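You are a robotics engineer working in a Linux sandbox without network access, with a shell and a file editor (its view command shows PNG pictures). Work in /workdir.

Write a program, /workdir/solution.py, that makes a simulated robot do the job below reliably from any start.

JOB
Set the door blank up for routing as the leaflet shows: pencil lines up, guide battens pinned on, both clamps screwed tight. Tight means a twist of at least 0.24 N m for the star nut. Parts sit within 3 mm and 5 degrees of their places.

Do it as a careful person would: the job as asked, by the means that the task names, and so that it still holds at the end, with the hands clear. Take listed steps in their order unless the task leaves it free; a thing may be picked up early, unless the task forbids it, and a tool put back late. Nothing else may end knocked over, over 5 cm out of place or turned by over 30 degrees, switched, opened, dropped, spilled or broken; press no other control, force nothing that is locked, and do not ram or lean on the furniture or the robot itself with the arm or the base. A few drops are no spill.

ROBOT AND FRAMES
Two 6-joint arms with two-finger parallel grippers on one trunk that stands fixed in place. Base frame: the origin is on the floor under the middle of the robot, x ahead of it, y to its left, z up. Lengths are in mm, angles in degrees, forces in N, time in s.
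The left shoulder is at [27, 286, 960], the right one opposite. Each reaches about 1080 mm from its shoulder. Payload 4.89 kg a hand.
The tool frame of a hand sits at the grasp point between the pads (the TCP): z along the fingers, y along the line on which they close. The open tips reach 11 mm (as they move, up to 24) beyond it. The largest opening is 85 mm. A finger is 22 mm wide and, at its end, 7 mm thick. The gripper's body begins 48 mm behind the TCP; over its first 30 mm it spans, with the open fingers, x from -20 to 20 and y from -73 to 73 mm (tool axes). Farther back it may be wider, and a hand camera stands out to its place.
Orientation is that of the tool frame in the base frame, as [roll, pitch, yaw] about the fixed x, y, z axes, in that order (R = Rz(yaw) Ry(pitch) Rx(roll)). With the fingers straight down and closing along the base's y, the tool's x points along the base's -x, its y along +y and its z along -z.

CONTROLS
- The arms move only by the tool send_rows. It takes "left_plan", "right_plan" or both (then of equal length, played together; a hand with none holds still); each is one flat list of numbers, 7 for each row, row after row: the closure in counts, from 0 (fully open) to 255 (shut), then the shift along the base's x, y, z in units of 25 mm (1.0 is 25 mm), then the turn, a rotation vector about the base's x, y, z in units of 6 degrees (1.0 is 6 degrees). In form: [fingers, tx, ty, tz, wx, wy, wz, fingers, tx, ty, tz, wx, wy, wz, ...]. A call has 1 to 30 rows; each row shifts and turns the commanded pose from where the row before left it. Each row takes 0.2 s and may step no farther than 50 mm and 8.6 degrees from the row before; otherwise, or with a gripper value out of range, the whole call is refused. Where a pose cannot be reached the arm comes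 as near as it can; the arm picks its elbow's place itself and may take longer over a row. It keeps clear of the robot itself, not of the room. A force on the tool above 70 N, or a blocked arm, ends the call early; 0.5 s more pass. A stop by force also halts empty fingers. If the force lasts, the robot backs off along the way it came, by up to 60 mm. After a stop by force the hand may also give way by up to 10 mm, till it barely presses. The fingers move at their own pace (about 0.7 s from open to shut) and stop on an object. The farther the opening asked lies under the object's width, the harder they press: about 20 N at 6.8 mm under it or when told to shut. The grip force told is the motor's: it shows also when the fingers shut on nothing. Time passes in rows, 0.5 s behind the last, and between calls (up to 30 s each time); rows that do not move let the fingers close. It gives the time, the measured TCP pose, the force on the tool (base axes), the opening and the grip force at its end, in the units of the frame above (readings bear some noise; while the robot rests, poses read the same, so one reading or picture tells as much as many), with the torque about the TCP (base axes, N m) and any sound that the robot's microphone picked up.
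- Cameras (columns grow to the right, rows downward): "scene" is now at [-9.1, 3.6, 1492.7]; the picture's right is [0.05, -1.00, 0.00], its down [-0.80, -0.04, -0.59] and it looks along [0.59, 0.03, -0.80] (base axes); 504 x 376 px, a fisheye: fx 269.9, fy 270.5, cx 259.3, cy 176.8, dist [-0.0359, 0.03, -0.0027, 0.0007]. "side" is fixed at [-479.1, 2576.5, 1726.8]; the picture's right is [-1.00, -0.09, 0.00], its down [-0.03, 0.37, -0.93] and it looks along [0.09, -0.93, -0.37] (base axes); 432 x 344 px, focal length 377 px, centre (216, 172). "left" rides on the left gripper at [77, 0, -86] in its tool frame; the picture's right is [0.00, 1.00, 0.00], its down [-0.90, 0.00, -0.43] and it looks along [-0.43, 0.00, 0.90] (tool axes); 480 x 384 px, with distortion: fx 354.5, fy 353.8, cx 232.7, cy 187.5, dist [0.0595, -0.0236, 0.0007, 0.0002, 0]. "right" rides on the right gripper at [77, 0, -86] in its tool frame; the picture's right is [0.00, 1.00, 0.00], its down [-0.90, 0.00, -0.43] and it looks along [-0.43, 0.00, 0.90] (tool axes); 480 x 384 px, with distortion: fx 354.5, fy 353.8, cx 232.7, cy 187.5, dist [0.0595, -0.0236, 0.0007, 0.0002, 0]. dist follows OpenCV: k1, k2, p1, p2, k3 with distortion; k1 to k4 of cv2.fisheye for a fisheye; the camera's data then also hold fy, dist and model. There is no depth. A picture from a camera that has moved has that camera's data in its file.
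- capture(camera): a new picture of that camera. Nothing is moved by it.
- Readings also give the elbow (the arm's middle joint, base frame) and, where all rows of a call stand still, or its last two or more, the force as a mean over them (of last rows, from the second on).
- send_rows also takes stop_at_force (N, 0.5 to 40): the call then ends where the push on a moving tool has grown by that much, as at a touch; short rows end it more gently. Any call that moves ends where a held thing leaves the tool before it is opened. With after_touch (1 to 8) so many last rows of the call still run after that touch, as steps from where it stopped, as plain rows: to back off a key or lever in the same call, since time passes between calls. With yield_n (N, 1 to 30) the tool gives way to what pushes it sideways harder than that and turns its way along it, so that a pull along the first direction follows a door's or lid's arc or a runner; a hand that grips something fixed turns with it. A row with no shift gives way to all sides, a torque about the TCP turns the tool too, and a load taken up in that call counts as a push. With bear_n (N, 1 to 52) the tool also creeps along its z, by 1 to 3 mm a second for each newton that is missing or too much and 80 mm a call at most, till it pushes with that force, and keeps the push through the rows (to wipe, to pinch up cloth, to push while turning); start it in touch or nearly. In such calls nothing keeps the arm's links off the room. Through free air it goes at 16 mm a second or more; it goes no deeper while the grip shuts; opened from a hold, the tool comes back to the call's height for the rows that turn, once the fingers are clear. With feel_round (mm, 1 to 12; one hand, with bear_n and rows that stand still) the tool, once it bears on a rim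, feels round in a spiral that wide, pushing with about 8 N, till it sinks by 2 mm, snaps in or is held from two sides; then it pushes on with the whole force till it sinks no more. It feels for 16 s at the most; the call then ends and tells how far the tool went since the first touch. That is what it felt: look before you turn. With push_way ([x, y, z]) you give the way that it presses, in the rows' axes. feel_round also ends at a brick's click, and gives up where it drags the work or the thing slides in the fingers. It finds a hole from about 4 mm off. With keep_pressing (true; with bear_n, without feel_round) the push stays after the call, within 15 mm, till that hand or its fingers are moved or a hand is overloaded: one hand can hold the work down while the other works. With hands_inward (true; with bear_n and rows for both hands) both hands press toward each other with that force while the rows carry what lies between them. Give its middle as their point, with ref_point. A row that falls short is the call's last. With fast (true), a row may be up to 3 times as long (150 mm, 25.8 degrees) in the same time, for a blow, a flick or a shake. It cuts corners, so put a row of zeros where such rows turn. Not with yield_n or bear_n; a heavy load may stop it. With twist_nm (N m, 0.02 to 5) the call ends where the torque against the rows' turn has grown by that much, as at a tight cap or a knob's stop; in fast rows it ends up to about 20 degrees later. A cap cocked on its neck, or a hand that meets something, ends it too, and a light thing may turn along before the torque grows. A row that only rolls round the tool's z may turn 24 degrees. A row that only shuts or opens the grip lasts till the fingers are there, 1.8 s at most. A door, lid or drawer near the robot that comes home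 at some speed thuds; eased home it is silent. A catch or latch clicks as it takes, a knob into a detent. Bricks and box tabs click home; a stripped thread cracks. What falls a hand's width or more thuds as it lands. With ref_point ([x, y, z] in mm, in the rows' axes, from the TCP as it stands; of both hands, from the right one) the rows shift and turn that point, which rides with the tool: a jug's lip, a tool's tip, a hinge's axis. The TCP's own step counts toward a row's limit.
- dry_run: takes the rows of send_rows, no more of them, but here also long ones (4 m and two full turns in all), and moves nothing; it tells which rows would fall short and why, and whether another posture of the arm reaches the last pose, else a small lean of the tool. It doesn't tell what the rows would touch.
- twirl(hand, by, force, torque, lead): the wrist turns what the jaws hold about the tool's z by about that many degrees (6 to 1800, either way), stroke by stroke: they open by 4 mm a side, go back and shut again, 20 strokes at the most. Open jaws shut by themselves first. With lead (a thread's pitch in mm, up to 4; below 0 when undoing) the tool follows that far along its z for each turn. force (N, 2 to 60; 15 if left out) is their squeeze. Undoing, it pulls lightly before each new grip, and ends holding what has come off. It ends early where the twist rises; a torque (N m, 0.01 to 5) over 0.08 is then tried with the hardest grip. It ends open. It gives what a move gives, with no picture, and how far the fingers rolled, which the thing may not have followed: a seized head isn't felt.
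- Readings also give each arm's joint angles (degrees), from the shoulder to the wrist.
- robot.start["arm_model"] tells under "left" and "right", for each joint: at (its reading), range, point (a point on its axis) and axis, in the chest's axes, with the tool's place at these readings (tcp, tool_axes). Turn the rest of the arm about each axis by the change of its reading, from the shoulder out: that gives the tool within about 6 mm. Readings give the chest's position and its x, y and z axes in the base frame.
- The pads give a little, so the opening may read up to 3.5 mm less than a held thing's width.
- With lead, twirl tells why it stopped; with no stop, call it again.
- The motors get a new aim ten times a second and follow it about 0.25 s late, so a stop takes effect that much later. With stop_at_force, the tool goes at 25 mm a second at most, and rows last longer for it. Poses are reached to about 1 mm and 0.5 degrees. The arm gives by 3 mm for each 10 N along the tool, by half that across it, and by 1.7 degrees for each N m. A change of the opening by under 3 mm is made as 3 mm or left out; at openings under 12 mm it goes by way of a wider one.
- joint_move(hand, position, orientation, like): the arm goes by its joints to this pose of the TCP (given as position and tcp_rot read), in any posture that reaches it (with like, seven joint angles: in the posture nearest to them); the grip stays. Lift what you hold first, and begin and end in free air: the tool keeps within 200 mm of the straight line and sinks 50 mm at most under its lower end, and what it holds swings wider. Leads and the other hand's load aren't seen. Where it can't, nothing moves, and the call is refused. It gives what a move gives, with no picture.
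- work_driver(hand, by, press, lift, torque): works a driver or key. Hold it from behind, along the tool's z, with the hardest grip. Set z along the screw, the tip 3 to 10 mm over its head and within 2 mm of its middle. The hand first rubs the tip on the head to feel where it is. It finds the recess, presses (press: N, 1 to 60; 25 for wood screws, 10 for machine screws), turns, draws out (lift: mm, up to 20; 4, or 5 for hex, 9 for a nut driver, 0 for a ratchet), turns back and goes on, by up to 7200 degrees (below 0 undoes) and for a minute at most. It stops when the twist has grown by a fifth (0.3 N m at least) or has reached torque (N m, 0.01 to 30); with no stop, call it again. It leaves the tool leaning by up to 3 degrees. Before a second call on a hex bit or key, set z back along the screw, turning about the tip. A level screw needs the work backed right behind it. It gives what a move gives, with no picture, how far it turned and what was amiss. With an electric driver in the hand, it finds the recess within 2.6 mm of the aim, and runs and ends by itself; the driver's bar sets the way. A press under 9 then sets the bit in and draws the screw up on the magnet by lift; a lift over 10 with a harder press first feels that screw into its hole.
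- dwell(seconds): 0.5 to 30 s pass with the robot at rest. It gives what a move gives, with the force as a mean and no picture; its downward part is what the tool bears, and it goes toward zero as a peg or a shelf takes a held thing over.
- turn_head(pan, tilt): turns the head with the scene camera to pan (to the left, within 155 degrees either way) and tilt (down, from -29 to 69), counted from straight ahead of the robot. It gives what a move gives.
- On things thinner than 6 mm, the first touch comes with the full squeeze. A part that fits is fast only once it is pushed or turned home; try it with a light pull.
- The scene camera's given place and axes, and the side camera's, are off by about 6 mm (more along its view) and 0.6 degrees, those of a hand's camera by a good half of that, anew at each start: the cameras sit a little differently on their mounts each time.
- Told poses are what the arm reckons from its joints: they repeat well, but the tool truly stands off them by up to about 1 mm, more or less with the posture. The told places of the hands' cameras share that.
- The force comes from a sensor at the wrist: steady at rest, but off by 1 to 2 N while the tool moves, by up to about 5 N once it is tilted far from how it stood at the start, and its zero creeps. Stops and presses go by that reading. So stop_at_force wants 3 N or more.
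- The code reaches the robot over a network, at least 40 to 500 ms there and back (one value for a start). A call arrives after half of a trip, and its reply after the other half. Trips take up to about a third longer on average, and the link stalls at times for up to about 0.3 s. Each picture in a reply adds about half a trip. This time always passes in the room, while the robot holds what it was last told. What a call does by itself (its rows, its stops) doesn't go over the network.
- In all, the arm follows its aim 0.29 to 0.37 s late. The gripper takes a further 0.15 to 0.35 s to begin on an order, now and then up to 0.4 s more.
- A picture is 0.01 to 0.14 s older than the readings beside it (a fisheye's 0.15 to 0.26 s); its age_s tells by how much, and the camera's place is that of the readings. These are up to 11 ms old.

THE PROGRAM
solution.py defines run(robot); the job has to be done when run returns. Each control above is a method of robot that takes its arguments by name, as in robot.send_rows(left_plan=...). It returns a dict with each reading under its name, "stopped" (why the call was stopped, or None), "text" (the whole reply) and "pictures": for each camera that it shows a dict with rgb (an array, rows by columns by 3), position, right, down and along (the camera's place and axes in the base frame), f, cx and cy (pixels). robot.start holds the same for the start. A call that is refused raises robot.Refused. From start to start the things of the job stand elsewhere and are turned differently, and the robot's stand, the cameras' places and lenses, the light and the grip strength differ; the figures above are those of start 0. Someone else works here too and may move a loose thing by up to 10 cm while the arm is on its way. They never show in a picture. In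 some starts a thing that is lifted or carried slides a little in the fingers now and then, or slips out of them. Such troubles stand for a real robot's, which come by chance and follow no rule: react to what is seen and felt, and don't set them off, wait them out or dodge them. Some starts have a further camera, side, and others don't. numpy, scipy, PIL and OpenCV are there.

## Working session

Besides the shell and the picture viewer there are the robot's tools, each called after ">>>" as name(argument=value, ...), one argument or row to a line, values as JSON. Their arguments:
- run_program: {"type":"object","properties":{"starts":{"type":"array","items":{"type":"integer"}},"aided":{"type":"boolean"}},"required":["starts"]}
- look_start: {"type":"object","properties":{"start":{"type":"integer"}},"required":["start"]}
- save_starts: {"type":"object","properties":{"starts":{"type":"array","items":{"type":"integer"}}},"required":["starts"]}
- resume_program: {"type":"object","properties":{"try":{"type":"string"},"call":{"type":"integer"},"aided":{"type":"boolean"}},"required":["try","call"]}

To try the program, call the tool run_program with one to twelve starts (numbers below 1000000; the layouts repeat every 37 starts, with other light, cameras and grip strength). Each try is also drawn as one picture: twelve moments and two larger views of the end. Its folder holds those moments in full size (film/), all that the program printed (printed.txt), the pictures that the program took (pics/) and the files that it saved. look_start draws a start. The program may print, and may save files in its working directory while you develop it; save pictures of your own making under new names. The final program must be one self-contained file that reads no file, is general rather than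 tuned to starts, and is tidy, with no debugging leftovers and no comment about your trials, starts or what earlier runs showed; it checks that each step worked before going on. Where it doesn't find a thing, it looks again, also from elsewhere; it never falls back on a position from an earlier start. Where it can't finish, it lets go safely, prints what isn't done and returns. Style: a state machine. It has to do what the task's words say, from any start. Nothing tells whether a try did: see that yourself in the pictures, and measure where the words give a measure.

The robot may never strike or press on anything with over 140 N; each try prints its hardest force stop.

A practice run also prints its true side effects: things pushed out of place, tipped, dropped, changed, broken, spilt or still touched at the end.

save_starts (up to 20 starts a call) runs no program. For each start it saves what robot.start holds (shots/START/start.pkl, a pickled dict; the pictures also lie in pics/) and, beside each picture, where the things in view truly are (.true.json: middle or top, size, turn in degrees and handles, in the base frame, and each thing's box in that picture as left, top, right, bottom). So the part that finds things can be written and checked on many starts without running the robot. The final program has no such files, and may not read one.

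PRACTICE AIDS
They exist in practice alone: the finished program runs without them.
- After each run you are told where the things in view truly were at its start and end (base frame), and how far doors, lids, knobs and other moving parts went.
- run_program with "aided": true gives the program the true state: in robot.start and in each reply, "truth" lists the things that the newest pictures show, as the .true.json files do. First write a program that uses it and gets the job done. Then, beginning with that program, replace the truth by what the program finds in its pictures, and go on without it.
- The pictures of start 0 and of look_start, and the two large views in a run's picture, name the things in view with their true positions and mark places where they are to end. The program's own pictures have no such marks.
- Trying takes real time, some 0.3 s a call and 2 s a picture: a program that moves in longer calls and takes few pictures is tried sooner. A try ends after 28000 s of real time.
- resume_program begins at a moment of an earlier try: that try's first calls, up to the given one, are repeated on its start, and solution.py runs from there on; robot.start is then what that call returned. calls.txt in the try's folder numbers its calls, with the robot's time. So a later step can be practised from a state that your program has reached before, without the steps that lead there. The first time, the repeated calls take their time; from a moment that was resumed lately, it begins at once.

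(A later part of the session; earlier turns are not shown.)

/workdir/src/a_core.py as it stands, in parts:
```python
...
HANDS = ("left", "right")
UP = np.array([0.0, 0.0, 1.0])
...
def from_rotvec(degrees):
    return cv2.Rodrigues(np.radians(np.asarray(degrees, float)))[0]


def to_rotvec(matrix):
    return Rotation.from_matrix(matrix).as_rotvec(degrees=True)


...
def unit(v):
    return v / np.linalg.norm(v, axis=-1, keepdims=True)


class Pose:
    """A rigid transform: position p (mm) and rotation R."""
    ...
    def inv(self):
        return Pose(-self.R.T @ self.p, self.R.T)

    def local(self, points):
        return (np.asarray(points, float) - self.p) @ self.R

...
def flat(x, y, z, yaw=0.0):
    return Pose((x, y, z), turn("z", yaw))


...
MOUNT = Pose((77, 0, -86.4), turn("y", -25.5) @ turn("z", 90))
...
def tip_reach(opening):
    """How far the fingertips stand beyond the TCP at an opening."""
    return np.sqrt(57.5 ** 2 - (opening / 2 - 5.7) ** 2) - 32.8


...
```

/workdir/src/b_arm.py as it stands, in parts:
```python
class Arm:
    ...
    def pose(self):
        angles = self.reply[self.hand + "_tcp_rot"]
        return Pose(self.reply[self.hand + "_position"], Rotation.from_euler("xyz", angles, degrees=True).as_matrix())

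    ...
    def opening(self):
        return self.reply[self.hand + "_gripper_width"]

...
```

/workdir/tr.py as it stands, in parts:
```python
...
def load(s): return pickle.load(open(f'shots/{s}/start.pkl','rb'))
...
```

View /workdir/runs/004_start0/film.png

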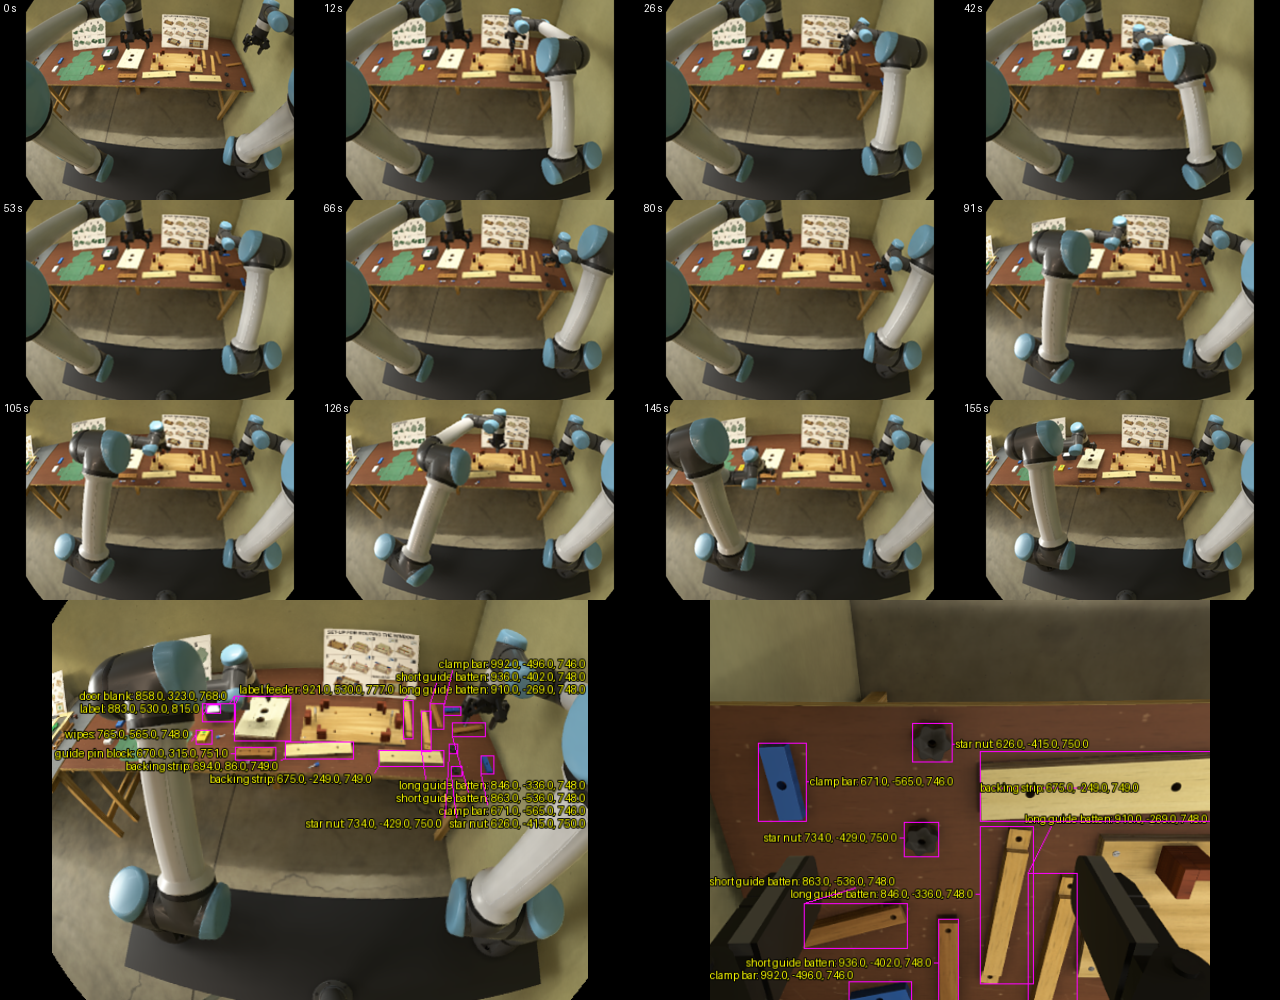

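```bash
cd /workdir; cat > src/c_view.py <<'E'


class View:
    """A picture with its camera; a hand's picture also knows the tool's pose and the opening."""

    def __init__(self, picture, arm=None):
        self.rgb = picture["rgb"].astype(np.float32)
        self.height, self.width = self.rgb.shape[:2]
        self.K = np.array([[picture["f"], 0, picture["cx"]], [0, picture["fy"], picture["cy"]], [0, 0, 1.0]])
        self.dist = np.array(picture["dist"], float)
        self.fisheye = picture["model"] == "fisheye"
        u, _, vt = np.linalg.svd(np.array([picture["right"], picture["down"], picture["along"]], float).T)
        self.camera = Pose(picture["position"], u @ vt)
        self.hidden = np.zeros((self.height, self.width), np.uint8)
        self.tone = cv2.GaussianBlur(np.log(self.rgb + 20.0), (0, 0), 0.6)
        self.level = cv2.GaussianBlur(self.rgb, (0, 0), 0.6)
        self.arm = arm
        if arm is not None:
            self.tool = Pose(arm.pose.p, self.camera.R @ MOUNT.R.T)
            self.opening = arm.opening
            self.remount(arm.mount)

    def remount(self, mount):
        self.camera = self.tool * mount
        self.hidden[:] = 0
        for side in (-1, 1):
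            for piece in finger_pieces(self.opening):
                outline = self.project(self.tool(piece * [1, side, 1]))
                cv2.fillConvexPoly(self.hidden, cv2.convexHull(outline.round().astype(np.int32)), 1)
        self.hidden = cv2.dilate(self.hidden, np.ones((7, 7), np.uint8))

    def project(self, points, camera=None):
        q = (camera or self.camera).local(points)
        x, y, z, k = q[..., 0], q[..., 1], q[..., 2], self.dist
        if self.fisheye:
            r = np.hypot(x, y) + 1e-9
            t = np.arctan2(r, z)
            gain = t * np.polyval([k[3], k[2], k[1], k[0], 1.0], t * t) / r
            a, b = x * gain, y * gain
        else:
            x, y = x / np.maximum(z, 1.0), y / np.maximum(z, 1.0)
            r2 = np.minimum(x * x + y * y, 1.2)
            gain = 1 + r2 * (k[0] + r2 * (k[1] + r2 * k[4]))
            a = x * gain + 2 * k[2] * x * y + k[3] * (r2 + 2 * np.minimum(x * x, 1.2))
            b = y * gain + 2 * k[3] * x * y + k[2] * (r2 + 2 * np.minimum(y * y, 1.2))
        return np.clip(np.stack([a * self.K[0, 0] + self.K[0, 2], b * self.K[1, 1] + self.K[1, 2]], -1), -3e3, 3e3)

    def on_level(self, pixels, z):
        """Where the rays through these pixels meet the height z."""
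        pixels = np.asarray(pixels, float).reshape(-1, 1, 2)
        undo = cv2.fisheye.undistortPoints if self.fisheye else cv2.undistortPoints
        rays = np.c_[undo(pixels, self.K, self.dist).reshape(-1, 2), np.ones(len(pixels))] @ self.camera.R.T
        return self.camera.p + rays * ((z - self.camera.p[2]) / np.minimum(rays[:, 2], -1e-3))[:, None]

    def inside(self, pixels, margin=2):
        u, v = pixels[..., 0], pixels[..., 1]
        return (u > margin) & (v > margin) & (u < self.width - 1 - margin) & (v < self.height - 1 - margin)

    def shows(self, pixels, margin=2):
        ok = self.inside(pixels, margin)
        at = np.where(ok[..., None], pixels, 0).round().astype(int)
        return ok & (self.hidden[at[..., 1], at[..., 0]] == 0)


def sample(image, pixels):
    grid = np.asarray(pixels, np.float32).reshape(len(pixels), -1, 2)
    values = cv2.remap(image, grid[..., 0], grid[..., 1], cv2.INTER_LINEAR, borderMode=cv2.BORDER_REPLICATE)
    return values.reshape(pixels.shape[:-1] + image.shape[2:])


FINGER_PROFILE = ((0.0, 11.0, 7.5), (9.0, 11.0, 8.5), (20.0, 11.0, 15.0), (37.0, 14.0, 23.0), (52.0, 20.0, 31.0),
                  (75.0, 20.0, 31.0))


def finger_pieces(opening):
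    """Convex pieces of the finger on the tool's +y side; the profile gives height, half width and thickness."""
    tip = tip_reach(opening)
    rims = [[(x, opening / 2 + y, tip - up) for x in (-half, half) for y in (0, thick)]
            for up, half, thick in FINGER_PROFILE]
    return [np.array(a + b) for a, b in zip(rims, rims[1:])]


class Shape:
    """A part's model: solid boxes for hiding and collisions, and the edges that pictures show."""

    def __init__(self):
        self.boxes, self.rods = [], []
        self.points, self.tangents = np.zeros((0, 3)), np.zeros((0, 3))

    def add_edge(self, points, tangents):
        self.points = np.vstack([self.points, points])
        self.tangents = np.vstack([self.tangents, np.broadcast_to(tangents, points.shape)])

    def line(self, a, b, spacing=2.0):
        a, b = np.array(a, float), np.array(b, float)
        count = max(2, int(np.linalg.norm(b - a) / spacing))
        self.add_edge(a + np.linspace(0, 1, count + 2)[1:-1, None] * (b - a), unit(b - a))

    def outline(self, corners, z, spacing=2.0):
        for a, b in zip(corners, corners[1:] + corners[:1]):
            self.line((*a, z), (*b, z), spacing)

    def ring(self, x, y, z, radius, count=16):
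        t = np.arange(count) * 2 * np.pi / count
        self.add_edge(np.c_[x + radius * np.cos(t), y + radius * np.sin(t), np.full(count, z)],
                      np.c_[-np.sin(t), np.cos(t), np.zeros(count)])

    def solid(self, xs, ys, zs):
        bounds = np.sort([xs, ys, zs], axis=1).astype(float)
        self.boxes.append((bounds.mean(1), (bounds[:, 1] - bounds[:, 0]) / 2))

    def edges(self, eye):
        """Edge points and tangents as seen from eye, with the outlines of upright rods."""
        points, tangents = [self.points], [self.tangents]
        for x, y, z0, z1, radius in self.rods:
            towards = unit(np.array([eye[0] - x, eye[1] - y, 0.0]))
            sine = radius / max(np.hypot(eye[0] - x, eye[1] - y), radius * 1.01)
            for side in (-1, 1):
                rim = radius * (sine * towards + side * np.sqrt(1 - sine ** 2) * np.cross(UP, towards))
                heights = np.arange(z0, z1, 1.0)
                points.append(np.array([x, y, 0.0]) + rim + heights[:, None] * UP)
                tangents.append(np.tile(UP, (len(heights), 1)))
        return np.vstack(points), np.vstack(tangents)


def rectangle(half_x, half_y):
    return [(-half_x, -half_y), (half_x, -half_y), (half_x, half_y), (-half_x, half_y)]


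def screened(points, eye, shape, pose, grow):
    """Which points the shape's boxes, grown by so much, hide from the eye."""
    points, eye = pose.local(points), pose.local(eye)
    ray = eye - points
    ray[np.abs(ray) < 1e-9] = 1e-9
    hidden = np.zeros(len(points), bool)
    for centre, half in shape.boxes:
        a, b = (centre - half - grow - points) / ray, (centre + half + grow - points) / ray
        near, far = np.minimum(a, b).max(1), np.maximum(a, b).min(1)
        hidden |= (near < far) & (far > 0) & (near < 1)
    return hidden


class Trace:
    """The visible edge points of a shape in a view, with the picture's contrast across each of them."""

    STEP = 0.5

    def __init__(self, view, shape, pose, others=(), reach=4.0):
        eye = view.camera.p
        points, tangents = shape.edges(pose.local(eye))
        placed = pose(points)
        pixels = view.project(placed)
        along = view.project(pose(points + tangents)) - pixels
        length = np.linalg.norm(along, axis=1)
        scale = view.K[0, 0] / np.linalg.norm(placed - eye, axis=1)
        keep = view.shows(pixels) & (length > 0.25 * scale) & ~screened(placed, eye, shape, pose, -0.15)
        for other, where in others:
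            keep[keep] = ~screened(placed[keep], eye, other, where, -0.15)
        self.view, self.points, self.pixels = view, points[keep], pixels[keep]
        self.count = int(keep.sum())
        along = along[keep] / length[keep, None]
        self.normals = along[:, ::-1] * [1, -1]
        self.offsets = np.arange(-reach - 1, reach + 1.01, self.STEP)
        if self.count == 0:
            self.contrast = self.slope = np.zeros((0, len(self.offsets)))
            return
        grid = self.pixels[:, None] + self.offsets[:, None] * self.normals[:, None]
        self.contrast, self.slope = (
            np.linalg.norm(np.gradient(sum(sample(image, grid + t * along[:, None]) for t in (-1.2, 0, 1.2)) / 3,
                                       self.STEP, axis=1), axis=2) * view.inside(grid, 0)
            for image in (view.tone, view.level))

    def peaks(self, expected, width):
        """For each point the offset of the clearest edge near the expected one, and its weight."""
        c, s, rows = self.contrast, self.slope, np.arange(self.count)
        peak = (s[:, 1:-1] >= s[:, :-2]) & (s[:, 1:-1] > s[:, 2:])
        clear = c[:, 1:-1] / (c[:, 1:-1] + 0.12)
        merit = peak * clear * np.exp(-0.5 * ((self.offsets[1:-1] - expected[:, None]) / width) ** 2)
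        best = merit.argmax(1) + 1
        a, b, d = s[rows, best - 1], s[rows, best], s[rows, best + 1]
        found = self.offsets[best] + self.STEP * np.clip(0.5 * (a - d) / np.minimum(a - 2 * b + d, -1e-6), -0.5, 0.5)
        return found, np.clip((c[rows, best] - 0.02) / 0.08, 0, 1) * (merit.max(1) > 0)

    def shift(self, pose, camera=None):
        """How far across the edges the points move in the picture when the shape stands at pose."""
        return ((self.view.project(pose(self.points), camera) - self.pixels) * self.normals).sum(1)


def nudged(pose, change):
    """The pose shifted (mm) and turned (degrees) in its own axes."""
    return pose * Pose(change[:3], from_rotvec(change[3:6]))


def settle_edges(traces, shifts, spread, widths):
    """Robust least squares over parameters with prior spreads; shifts(x) gives each trace's edge shifts."""
    spread = np.asarray(spread, float)
    free = np.flatnonzero(spread > 0)
    x = np.zeros(len(spread))
    base = np.concatenate(shifts(x))
    jacobian = np.stack([(np.concatenate(shifts(np.eye(len(x))[i] * 0.05)) - base) / 0.05 for i in free], 1)
    for width in widths:
        expected = shifts(x)
        found, weight = (np.concatenate(v) for v in zip(*[t.peaks(e, 1.5 * width) for t, e in zip(traces, expected)]))
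        miss = found - np.concatenate(expected)
        for _ in range(2):
            w = weight / (1 + (miss / width) ** 2) ** 2 / 0.6 ** 2
            normal = jacobian.T @ (jacobian * w[:, None]) + np.diag(spread[free] ** -2.0)
            step = np.linalg.solve(normal, jacobian.T @ (w * miss) - x[free] / spread[free] ** 2)
            x[free] += step
            miss = miss - jacobian @ step
    doubt = np.zeros(len(x))
    doubt[free] = np.sqrt(np.diag(np.linalg.inv(normal)))
    return x, weight * (np.abs(miss) < 1.0), miss, doubt
E
cat > dev.py <<'E'
import pickle,glob
for _f in sorted(glob.glob('src/[a-e]_*.py')): exec(compile(open(_f).read(),_f,'exec'))
np.set_printoptions(precision=2,suppress=True,linewidth=170)
class FakeArm:
    def __init__(s,p,mount=None): s.pose=Pose(*p['tcp']); s.opening=p.get('opening',85.2); s.mount=mount or MOUNT; s.hand=p['cam']
def mkview(p,mount=None):
    v=View(p,FakeArm(p,mount) if p['cam'] in HANDS else None); v.hand=p['cam']; v.told=np.array(p['position']); return v
def overlay(v,items,f=3,others=(),mask=False):
    im=cv2.resize(v.rgb.astype(np.uint8)[:,:,::-1],None,fx=f,fy=f,interpolation=cv2.INTER_CUBIC)
    if mask:
        cs,_=cv2.findContours(cv2.resize(v.hidden,None,fx=f,fy=f,interpolation=0),0,2); cv2.drawContours(im,cs,-1,(255,0,255),1)
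    for sh,pose in items:
        t=Trace(v,sh,pose,others)
        for u in t.pixels: cv2.circle(im,tuple(((u+.5)*f-.5).round().astype(int)),1,(0,255,0),-1)
    return im[::-1,::-1].copy() if v.arm is not None else im
def grid(ims,name,cols):
    H=max(o.shape[0] for o in ims);W=max(o.shape[1] for o in ims)
    ims=[cv2.copyMakeBorder(o,0,H-o.shape[0],0,W-o.shape[1],0) for o in ims]
    while len(ims)%cols: ims.append(ims[0]*0)
    cv2.imwrite(name,np.vstack([np.hstack(ims[i:i+cols]) for i in range(0,len(ims),cols)]))
E
cat > t3.py <<'E'
exec(open('dev.py').read())
S=pickle.load(open('runs/004_start0/shots.pkl','rb'))
D=dict(bx=105,by=200,ix=86,iy=121,th=14,lx=62,ly=96,sh=40,hy0=166,hy1=186,hx=22,hh=46,sy=148,sr=4,st=74,dx=57,dy=72,dr=4,dh=10,cx=88,cy=183,cr=4.5)
def jig(d):
    s=Shape(); g=type('o',(),d)
    def line(a,b,n):
        a,b=np.array(a,float),np.array(b,float); s.add_edge(a+np.linspace(0,1,n+2)[1:-1,None]*(b-a),unit(b-a))
    def outl(c,z,n):
        for a,b in zip(c,c[1:]+c[:1]): line((*a,z),(*b,z),n)
    s.solid((-g.bx,g.bx),(-g.by,g.by),(-15,0)); outl(rectangle(g.bx,g.by),0,60)
    for b in(-1,1):
        for a in (-1,1):
            ox,oy=g.ix+g.th,g.iy+g.th
            c=[(a*x,b*y) for x,y in((g.ix,g.iy),(g.lx,g.iy),(g.lx,oy),(ox,oy),(ox,g.ly),(g.ix,g.ly))]
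            outl(c,g.sh,10); outl(c,0,10)
            for p in c: line((*p,0),(*p,g.sh),12)
            s.solid((a*g.lx,a*ox),(b*g.iy,b*oy),(0,g.sh)); s.solid((a*g.ix,a*ox),(b*g.ly,b*oy),(0,g.sh))
            s.ring(a*g.cx,b*g.cy,0,g.cr); s.ring(a*g.dx,b*g.dy,0,g.dr); s.ring(a*g.dx,b*g.dy,g.dh,g.dr-1)
            s.solid((a*g.dx-3,a*g.dx+3),(b*g.dy-3,b*g.dy+3),(0,g.dh))
        c=[(-g.hx,b*g.hy0),(g.hx,b*g.hy0),(g.hx,b*g.hy1),(-g.hx,b*g.hy1)]; outl(c,g.hh,12); outl(c,0,12)
        for p in c: line((*p,0),(*p,g.hh),12)
        s.solid((-g.hx,g.hx),(b*g.hy0,b*g.hy1),(0,g.hh))
        s.rods.append((0,b*g.sy,5,68,g.sr)); s.ring(0,b*g.sy,g.st,g.sr-0.8)
    return s
if __name__=='__main__':
    V=[mkview(S[i]) for i in (0,3,24,26,10,12)]
    grid([overlay(v,[(jig(D),flat(840,-40,755))],2 if 0 else 1.35,mask=True) for v in V],'v/a.png',3)
E
python3 t3.py
```

```text
(no output)
```

View /workdir/v/a.png

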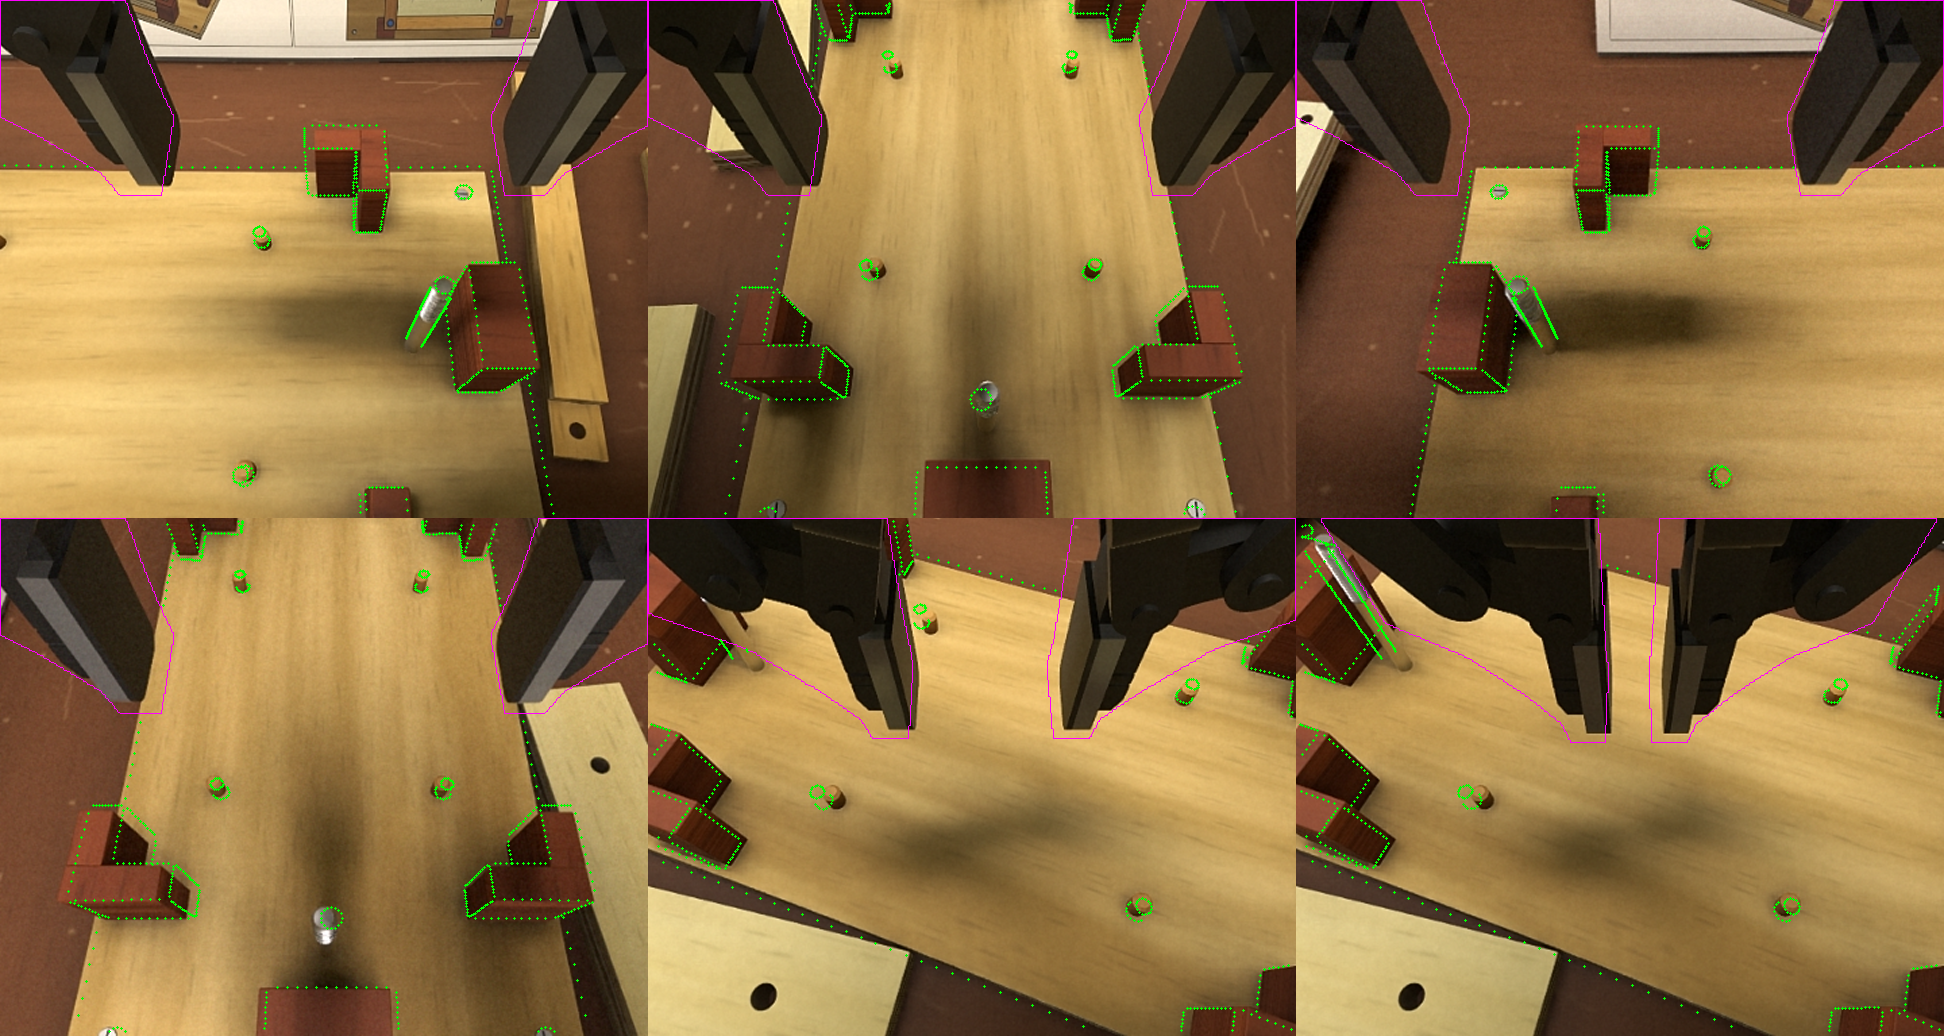

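```bash
cd /workdir; cat > t4.py <<'E'
exec(open('t3.py').read().split("if __name__")[0])
import sys
idx=[0,1,2,3,4,5,6,7,8,9,10,11,12,13,24,25,26,27,28,29,31,33]
V=[mkview(S[i]) for i in idx]
D.update(bx=103,by=197,lx=62,ly=100,hx=20,ft=0.,fw=11.,fi=0.,fo=7.,dh=10)
keys=list(D)
def fingers(d,w):
    s=Shape(); tip=tip_reach(w)+d['ft']; fw=d['fw']
    def line(a,b,n):
        a,b=np.array(a,float),np.array(b,float); s.add_edge(a+np.linspace(0,1,n+2)[1:-1,None]*(b-a),unit(b-a))
    for b in(-1,1):
        yi=b*(w/2+d['fi']); yo=b*(w/2+d['fo'])
        line((fw,yi,tip),(fw,yo,tip),10)
        if w>50: line((-fw+3,yi,tip),(fw-3,yi,tip),20)
        if w>20: line((-fw,yi,tip-4),(-fw,yi,tip-25),20)
        line((fw,yo,tip),(fw,yo,tip-5),6)
    return s
mount={h:MOUNT for h in HANDS}; jp={h:flat(840,-40,755) for h in HANDS}
pv=np.zeros((len(V),6))
USECAM=len(sys.argv)>1
if USECAM:
    for v in V: v.tool=Pose(v.told-v.tool.R@MOUNT.p,v.tool.R)
tool0=[v.tool for v in V]
for it,(reach,widths) in enumerate(((12,(6,4,3)),(8,(3,2,2)),(4,(2,1,1)),(3,(1,.7,.5)),(3,(1,.7,.5)))):
    tr=[];meta=[]
    for k,v in enumerate(V):
        v.tool=nudged(tool0[k],pv[k]); v.remount(mount[v.hand]); sh=jig(D); t=Trace(v,sh,jp[v.hand],reach=reach)
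        allp=sh.edges(jp[v.hand].local(v.camera.p))[0]; sel=[np.flatnonzero((allp==p).all(1))[0] for p in t.points]; tr.append(t); meta.append((k,'j',sel))
        v.hidden[:]=0; sh=fingers(D,v.opening); t=Trace(v,sh,v.tool,reach=reach); sel=[np.flatnonzero((sh.points==p).all(1))[0] for p in t.points]; tr.append(t); meta.append((k,'f',sel))
    n=len(keys)
    cache={}
    def shifts(x):
        key=x[:n].tobytes()
        d={k:D[k]+x[i] for i,k in enumerate(keys)}
        if key not in cache: cache.clear(); cache[key]=(jig(d),{w:fingers(d,w) for w in set(v.opening for v in V)})
        J,F=cache[key]; out=[]
        for t,(k,kind,sel) in zip(tr,meta):
            v=V[k]; o=n+12*HANDS.index(v.hand); tool=nudged(v.tool,x[n+24+6*k:n+30+6*k]); cam=tool*nudged(mount[v.hand],x[o:o+6])
            if kind=='j':
                pose=nudged(jp[v.hand],x[o+6:o+12]); t.points=J.edges(jp[v.hand].local(v.camera.p))[0][sel]
            else: pose=tool; t.points=F[v.opening].points[sel]
            out.append(t.shift(pose,cam))
        return out
    sp=np.r_[[3 if k not in('ft','fw','fi','fo') else .3 for k in keys],[3,3,3,.5,.5,.5,3,3,3,0.01,0.01,.5]*2,[.02,.02,.02,.003,.003,.003]*len(V)]
    x,w,miss,doubt=settle_edges(tr,shifts,sp,widths)
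    for i,k in enumerate(keys): D[k]+=x[i]
    for i,h in enumerate(HANDS): o=n+12*i; mount[h]=nudged(mount[h],x[o:o+6]); jp[h]=nudged(jp[h],x[o+6:o+12])
    pv+=x[n+24:].reshape(-1,6)
    print(it,w.mean(),np.sqrt((w*miss**2).sum()/w.sum()))
print({k:round(float(v),2) for k,v in D.items()}); print(jp)
for h in HANDS: print(h,mount[h].p-MOUNT.p,to_rotvec(mount[h].R@MOUNT.R.T))
print(pv*[1,1,1,10,10,10])
for k,v in enumerate(V): v.tool=nudged(tool0[k],pv[k]); v.remount(mount[v.hand]); v.hidden[:]=0
grid([overlay(V[k],[(jig(D),jp[V[k].hand]),(fingers(D,V[k].opening),V[k].tool)],2) for k in (0,4,14,10)],'v/a.png',2)
pickle.dump((D,{h:(m.p,m.R) for h,m in mount.items()}),open('cal0.pkl','wb'))
E
time python3 t4.py cam; python3 t4.py
```

```text
0 0.8168385 0.3631689059126309
1 0.89452934 0.34759625071430306
2 0.90080947 0.32847970094939044
3 0.8951947 0.31355515889747343
4 0.88863635 0.2976622245909273
{'bx': 103.86, 'by': 194.93, 'ix': 85.89, 'iy': 120.9, 'th': 13.06, 'lx': 63.2, 'ly': 98.21, 'sh': 41.57, 'hy0': 164.34, 'hy1': 185.92, 'hx': 21.94, 'hh': 45.89, 'sy': 146.13, 'sr': 3.95, 'st': 73.91, 'dx': 56.07, 'dy': 70.08, 'dr': 4.94, 'dh': 9.41, 'cx': 87.11, 'cy': 179.9, 'cr': 2.33, 'ft': -1.89, 'fw': 9.66, 'fi': -0.45, 'fo': 7.77}
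{'left': (840.8, -38.8, 755.5; yaw -0.0, lean 0.1), 'right': (839.5, -40.3, 755.5; yaw 0.1, lean 0.1)}
left [-1.98 -2.19  2.03] [-0.02  0.03 -0.21]
right [ 1.93  1.84 -3.37] [-0.09 -0.24 -0.14]
[[-0.07  0.15  0.01 -0.04 -0.02 -0.04]
 [-0.04 -0.07 -0.06  0.03 -0.04  0.03]
 [ 0.09 -0.03 -0.01  0.03  0.06 -0.03]
 [ 0.03 -0.    0.08  0.    0.03 -0.03]
 [ 0.15 -0.05 -0.05  0.05  0.07  0.01]
 [-0.01  0.08 -0.07 -0.03  0.    0.02]
 [ 0.02  0.01  0.06  0.01  0.02 -0.  ]
 [-0.01 -0.21  0.01  0.13  0.01 -0.  ]
 [-0.01  0.    0.01 -0.   -0.01  0.  ]
 [-0.08 -0.01  0.02 -0.01 -0.03  0.01]
 [-0.01  0.02  0.02 -0.02 -0.01 -0.01]
 [-0.02  0.02  0.02 -0.02 -0.01 -0.01]
 [-0.08  0.02  0.03 -0.02 -0.03 -0.02]
 [-0.08  0.03  0.02 -0.03 -0.04 -0.03]
 [ 0.03  0.02 -0.01 -0.02  0.01 -0.03]
 [ 0.04 -0.08  0.02  0.05  0.02 -0.03]
 [ 0.1   0.04  0.01 -0.02  0.08  0.02]
 [-0.09  0.16 -0.02 -0.07 -0.04  0.01]
 [ 0.23 -0.11  0.07  0.03  0.1   0.05]
 [-0.07  0.01 -0.05 -0.   -0.04 -0.01]
 [-0.1  -0.02 -0.04  0.01 -0.06  0.  ]
 [-0.1   0.   -0.05  0.   -0.06 -0.01]]
0 0.8111416 0.36298584609356893
1 0.8995798 0.34080097850697094
2 0.9076566 0.3247522702476678
3 0.90641403 0.3148524529405523
4 0.9080653 0.3171209585186873
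{'bx': 103.74, 'by': 194.74, 'ix': 85.81, 'iy': 120.78, 'th': 13.05, 'lx': 63.14, 'ly': 98.11, 'sh': 41.49, 'hy0': 164.18, 'hy1': 185.74, 'hx': 21.91, 'hh': 45.81, 'sy': 145.98, 'sr': 3.95, 'st': 73.83, 'dx': 56.6, 'dy': 70.12, 'dr': 4.55, 'dh': 8.67, 'cx': 88.2, 'cy': 180.14, 'cr': 3.44, 'ft': -1.71, 'fw': 9.64, 'fi': -0.53, 'fo': 7.68}
{'left': (840.2, -39.6, 755.7; yaw 0.0, lean 0.1), 'right': (840.0, -40.3, 755.1; yaw -0.0, lean 0.1)}
left [-2.13 -2.2   2.41] [-0.02  0.02 -0.21]
right [ 1.81  2.   -2.97] [-0.07 -0.26 -0.06]
[[ 0.11 -0.04  0.    0.04  0.06 -0.01]
 [-0.08 -0.22 -0.12  0.11 -0.06  0.01]
 [-0.09  0.1  -0.05 -0.03 -0.02 -0.04]
 [ 0.03  0.03  0.04 -0.02  0.03 -0.04]
 [-0.09 -0.02 -0.04  0.03 -0.03  0.03]
 [ 0.1   0.02  0.06  0.    0.05  0.02]
 [-0.11  0.08 -0.03 -0.02 -0.04 -0.01]
 [-0.03  0.02 -0.   -0.01  0.01  0.01]
 [ 0.02 -0.01  0.02  0.    0.01  0.02]
 [ 0.03  0.01  0.03 -0.01  0.02  0.01]
 [ 0.02  0.01  0.02 -0.02  0.01  0.01]
 [ 0.02  0.01  0.02 -0.02  0.01  0.01]
 [-0.05  0.    0.02 -0.02 -0.02  0.01]
 [-0.05  0.01  0.01 -0.03 -0.02 -0.  ]
 [ 0.03  0.01 -0.01 -0.01  0.01 -0.03]
 [-0.02 -0.   -0.03  0.   -0.02 -0.02]
 [ 0.04 -0.05 -0.    0.03  0.04  0.02]
 [-0.01  0.05  0.03 -0.01 -0.   -0.  ]
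 [-0.07 -0.03 -0.05  0.02 -0.04  0.01]
 [-0.02 -0.01  0.01  0.   -0.01 -0.01]
 [ 0.06  0.02  0.04 -0.01  0.02  0.01]
 [ 0.05  0.03  0.03 -0.02  0.01  0.01]]
real	0m21.754s
user	0m22.831s
sys	0m0.616s
```

View /workdir/v/a.png

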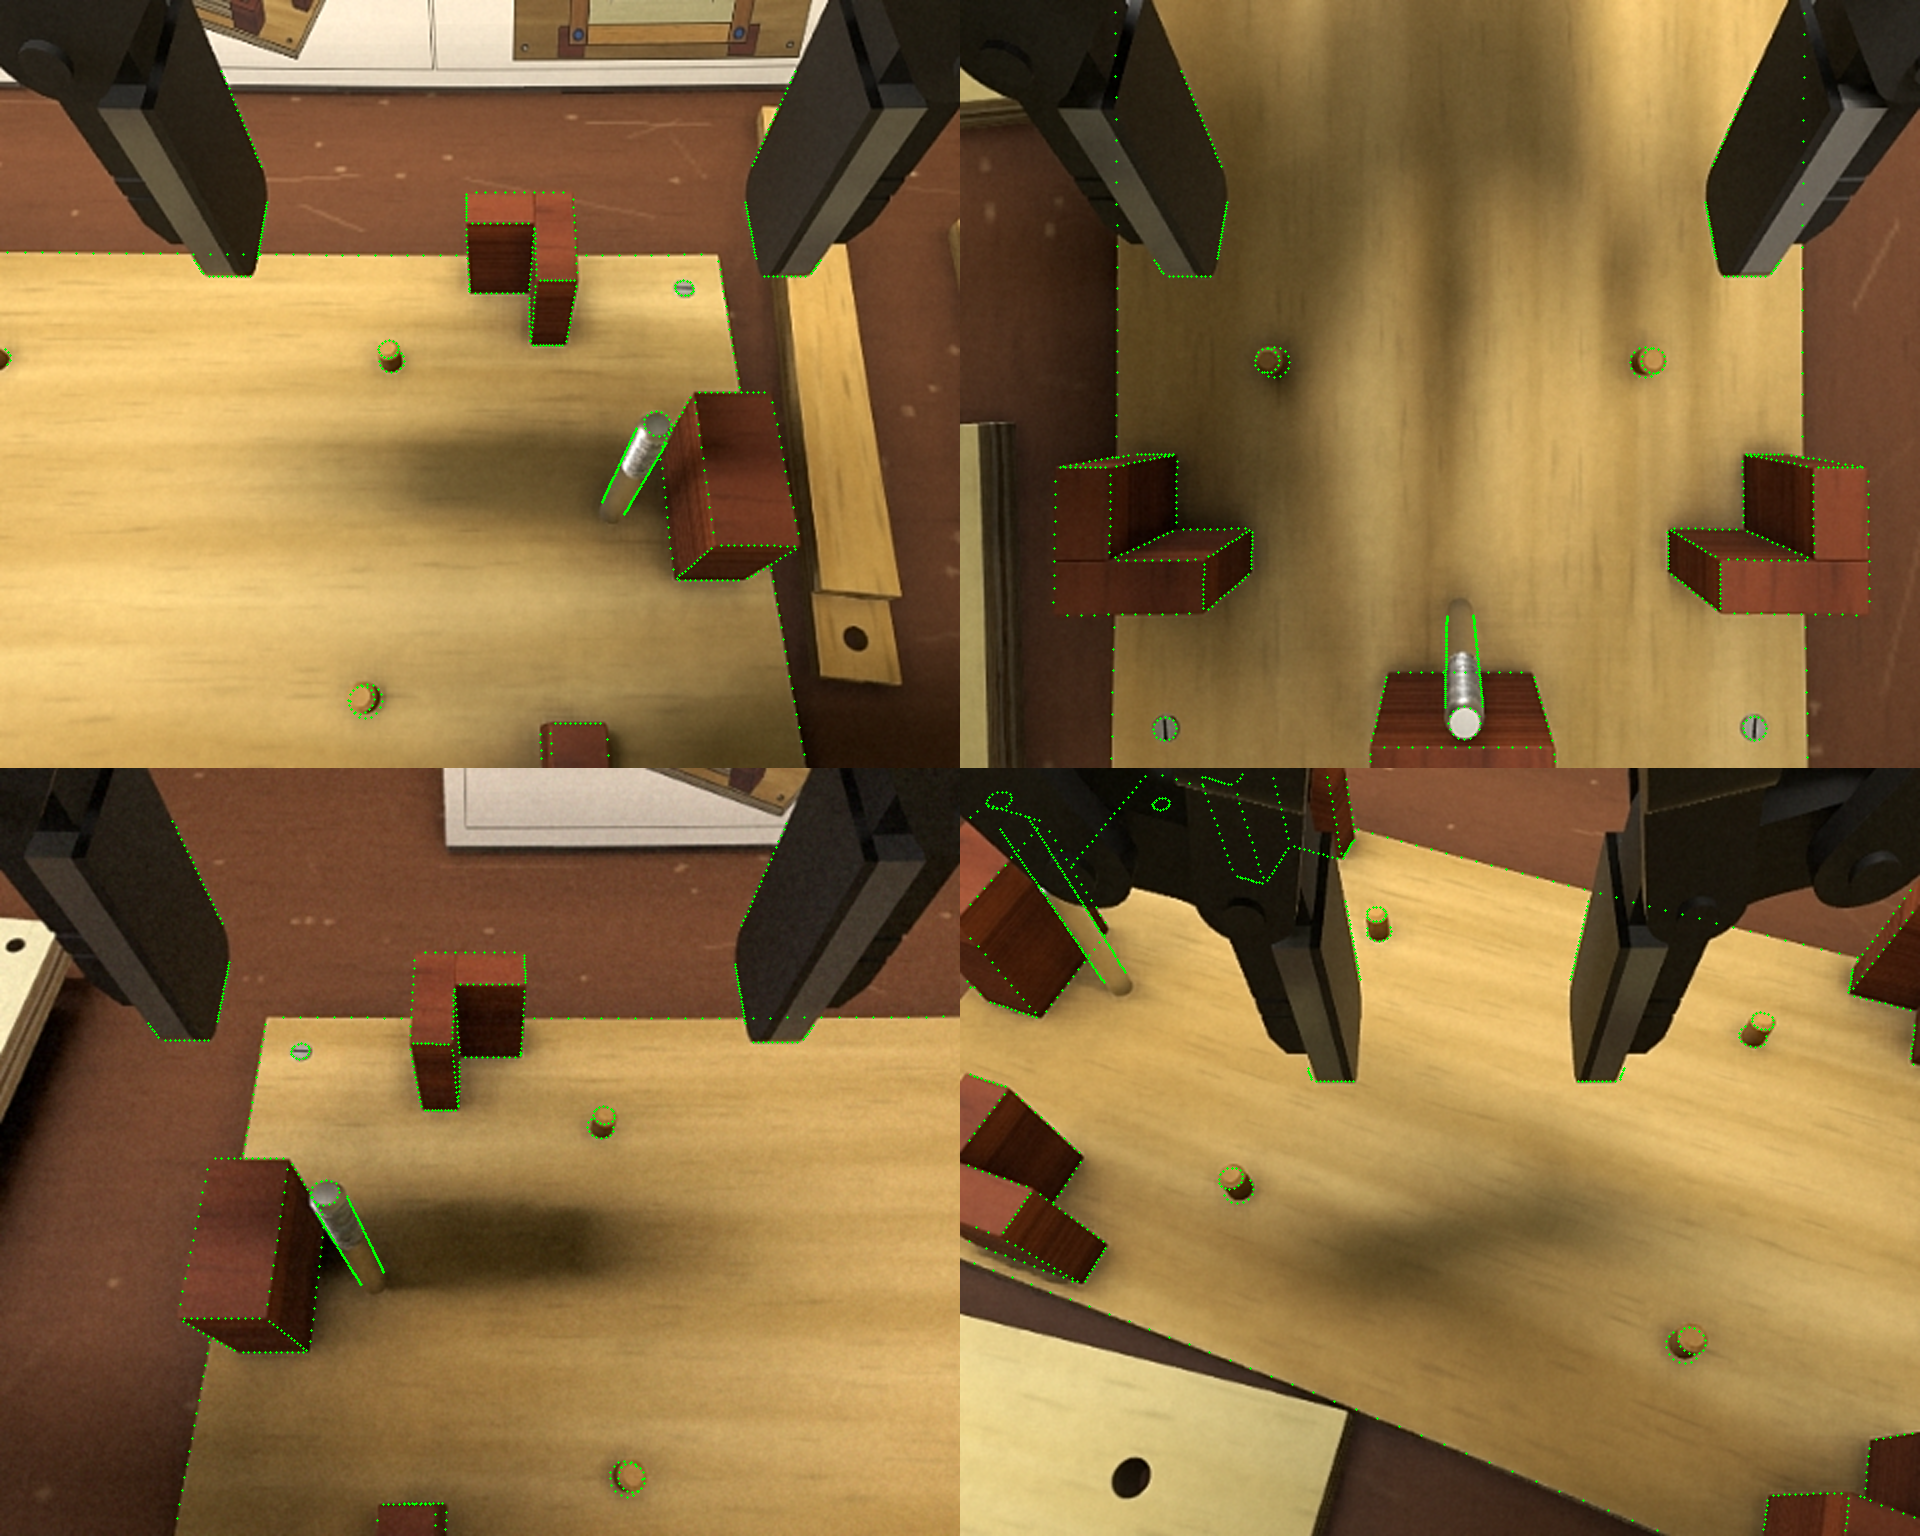

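```bash
cd /workdir; cat > t5.py <<'E'
exec(open('dev.py').read())
import sys
S=pickle.load(open('runs/004_start0/shots.pkl','rb'))
_,M=pickle.load(open('cal0.pkl','rb')); M={h:Pose(*m) for h,m in M.items()}
V={i:mkview(S[i],M[S[i]['cam']]) for i in list(range(14,24))+list(range(35,43))}
class Sh(Shape):
    def line(s,a,b,n=10):
        a,b=np.array(a,float),np.array(b,float); s.add_edge(a+np.linspace(0,1,n+2)[1:-1,None]*(b-a),unit(b-a))
    def outline(s,c,z,n=20):
        for a,b in zip(c,c[1:]+c[:1]): s.line((*a,z),(*b,z),n)
def strip(g):
    s=Sh(); s.outline(rectangle(g.l,g.w),18,40); [s.ring(a*g.hx,0,18,g.r) for a in(-1,1)]; return s
def longb(g):
    s=Sh(); s.outline(rectangle(g.m,g.w),16,30)
    for a in(-1,1):
        s.ring(a*g.hx,0,g.z,g.r); s.line((a*g.l,-g.w,g.z),(a*g.l,g.w,g.z)); [s.line((a*g.l,b*g.w,g.z),(a*g.m,b*g.w,g.z)) for b in(-1,1)]
    s.solid((-g.m,g.m),(-g.w,g.w),(0,16)); return s
def shortb(g):
    s=Sh(); s.outline(rectangle(g.l,g.w),16,30); [s.ring(a*g.hx,0,16,g.r) for a in(-1,1)]; return s
def bar(g):
    s=Sh(); s.outline(rectangle(g.l,g.w),12,20); s.ring(0,0,12,g.r); return s
def door(g):
    s=Sh(); s.outline(rectangle(g.l,g.w),12,60)
    for a in(-1,1):
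        s.ring(a*g.fx,0,12,g.fr,40); [s.ring(a*g.hx,b*g.hy,12,g.r) for b in(-1,1)]
    return s
def fit(fn,D,pose,views,name):
    keys=list(D); mk=lambda d: fn(type('o',(),d))
    for reach,widths in ((10,(5,3,2)),(5,(2,1,1)),(3,(1,.7,.5))):
        sh=mk(D); tr=[Trace(V[i],sh,pose,reach=reach) for i in views]; tr=[t for t in tr if t.count]
        sel=[[np.flatnonzero((sh.points==p).all(1))[0] for p in t.points] for t in tr]
        def shifts(x):
            s=mk({k:D[k]+x[6+i] for i,k in enumerate(keys)}); out=[]
            for t,q in zip(tr,sel): t.points=s.points[q]; out.append(t.shift(nudged(pose,x)))
            return out
        x,w,miss,doubt=settle_edges(tr,shifts,[3,3,.3,0,0,2]+[2]*len(keys),widths); pose=nudged(pose,x)
        for i,k in enumerate(keys): D[k]+=x[6+i]
    print(name,pose,{k:round(float(v),2) for k,v in D.items()},w.mean(),np.sqrt((w*miss**2).sum()/w.sum()))
fit(strip,dict(l=119,w=28,hx=70,r=4.8),flat(675,-249,740,-87),[20,21,18,19],'strip')
fit(longb,dict(l=120,m=95.5,w=12,hx=108,r=3.5,z=8),flat(846,-336,740,-6),[14,15,16,17,18,19,20],'long')
fit(shortb,dict(l=85,w=12,hx=73,r=3.5),flat(936,-402,740,0),[14,15,16,17],'short')
fit(bar,dict(l=40,w=12,r=4.7),flat(671,-565,740,2),[22,23],'bar')
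fit(door,dict(l=120,w=85,fx=30,fr=17.5,hx=108,hy=73,r=3.5),flat(858,323,762,-5),[35,36,40,41,42],'door')
def ortho(v,x,y,z,half,res):
    a=np.arange(half,-half,-res); X,Y=np.meshgrid(x+a,y+a,indexing='ij'); uv=v.project(np.stack([X,Y,X*0+z],-1)).astype(np.float32)
    return cv2.remap(v.rgb.astype(np.uint8),uv[...,0],uv[...,1],cv2.INTER_CUBIC)[:,:,::-1]
g=lambda im:(255*(im/255.)**.5).astype(np.uint8)
grid([g(ortho(V[18],734,-429,758,30,.1)),g(ortho(V[19],734,-429,758,30,.1)),ortho(V[37],627,273,746,30,.1),ortho(V[38],627,343,746,30,.1),ortho(V[40],858,323,774,90,.3),ortho(V[35],858,323,774,150,.5)],'v/a.png',3)
E
python3 t5.py
```

```text
strip (675.1, -249.0, 739.6; yaw -87.3, lean 0.0) {'l': 118.88, 'w': 28.01, 'hx': 70.03, 'r': 4.7} 1.0 0.2327863527046896
long (845.4, -335.7, 739.6; yaw -6.1, lean 0.0) {'l': 119.84, 'm': 95.22, 'w': 11.9, 'hx': 107.89, 'r': 3.6, 'z': 8.14} 0.9656855 0.3411788161438439
short (936.1, -401.9, 739.4; yaw -0.0, lean 0.0) {'l': 85.02, 'w': 12.01, 'hx': 73.11, 'r': 3.58} 0.9932049 0.29307008886601665
bar (671.0, -565.4, 739.6; yaw 2.0, lean 0.0) {'l': 39.91, 'w': 12.19, 'r': 4.76} 0.98214215 0.1636376574100551
door (858.5, 323.3, 762.3; yaw -4.9, lean 0.0) {'l': 120.12, 'w': 85.11, 'fx': 28.02, 'fr': 17.79, 'hx': 108.05, 'hy': 73.04, 'r': 3.07} 0.99627423 0.23111529615516363
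```

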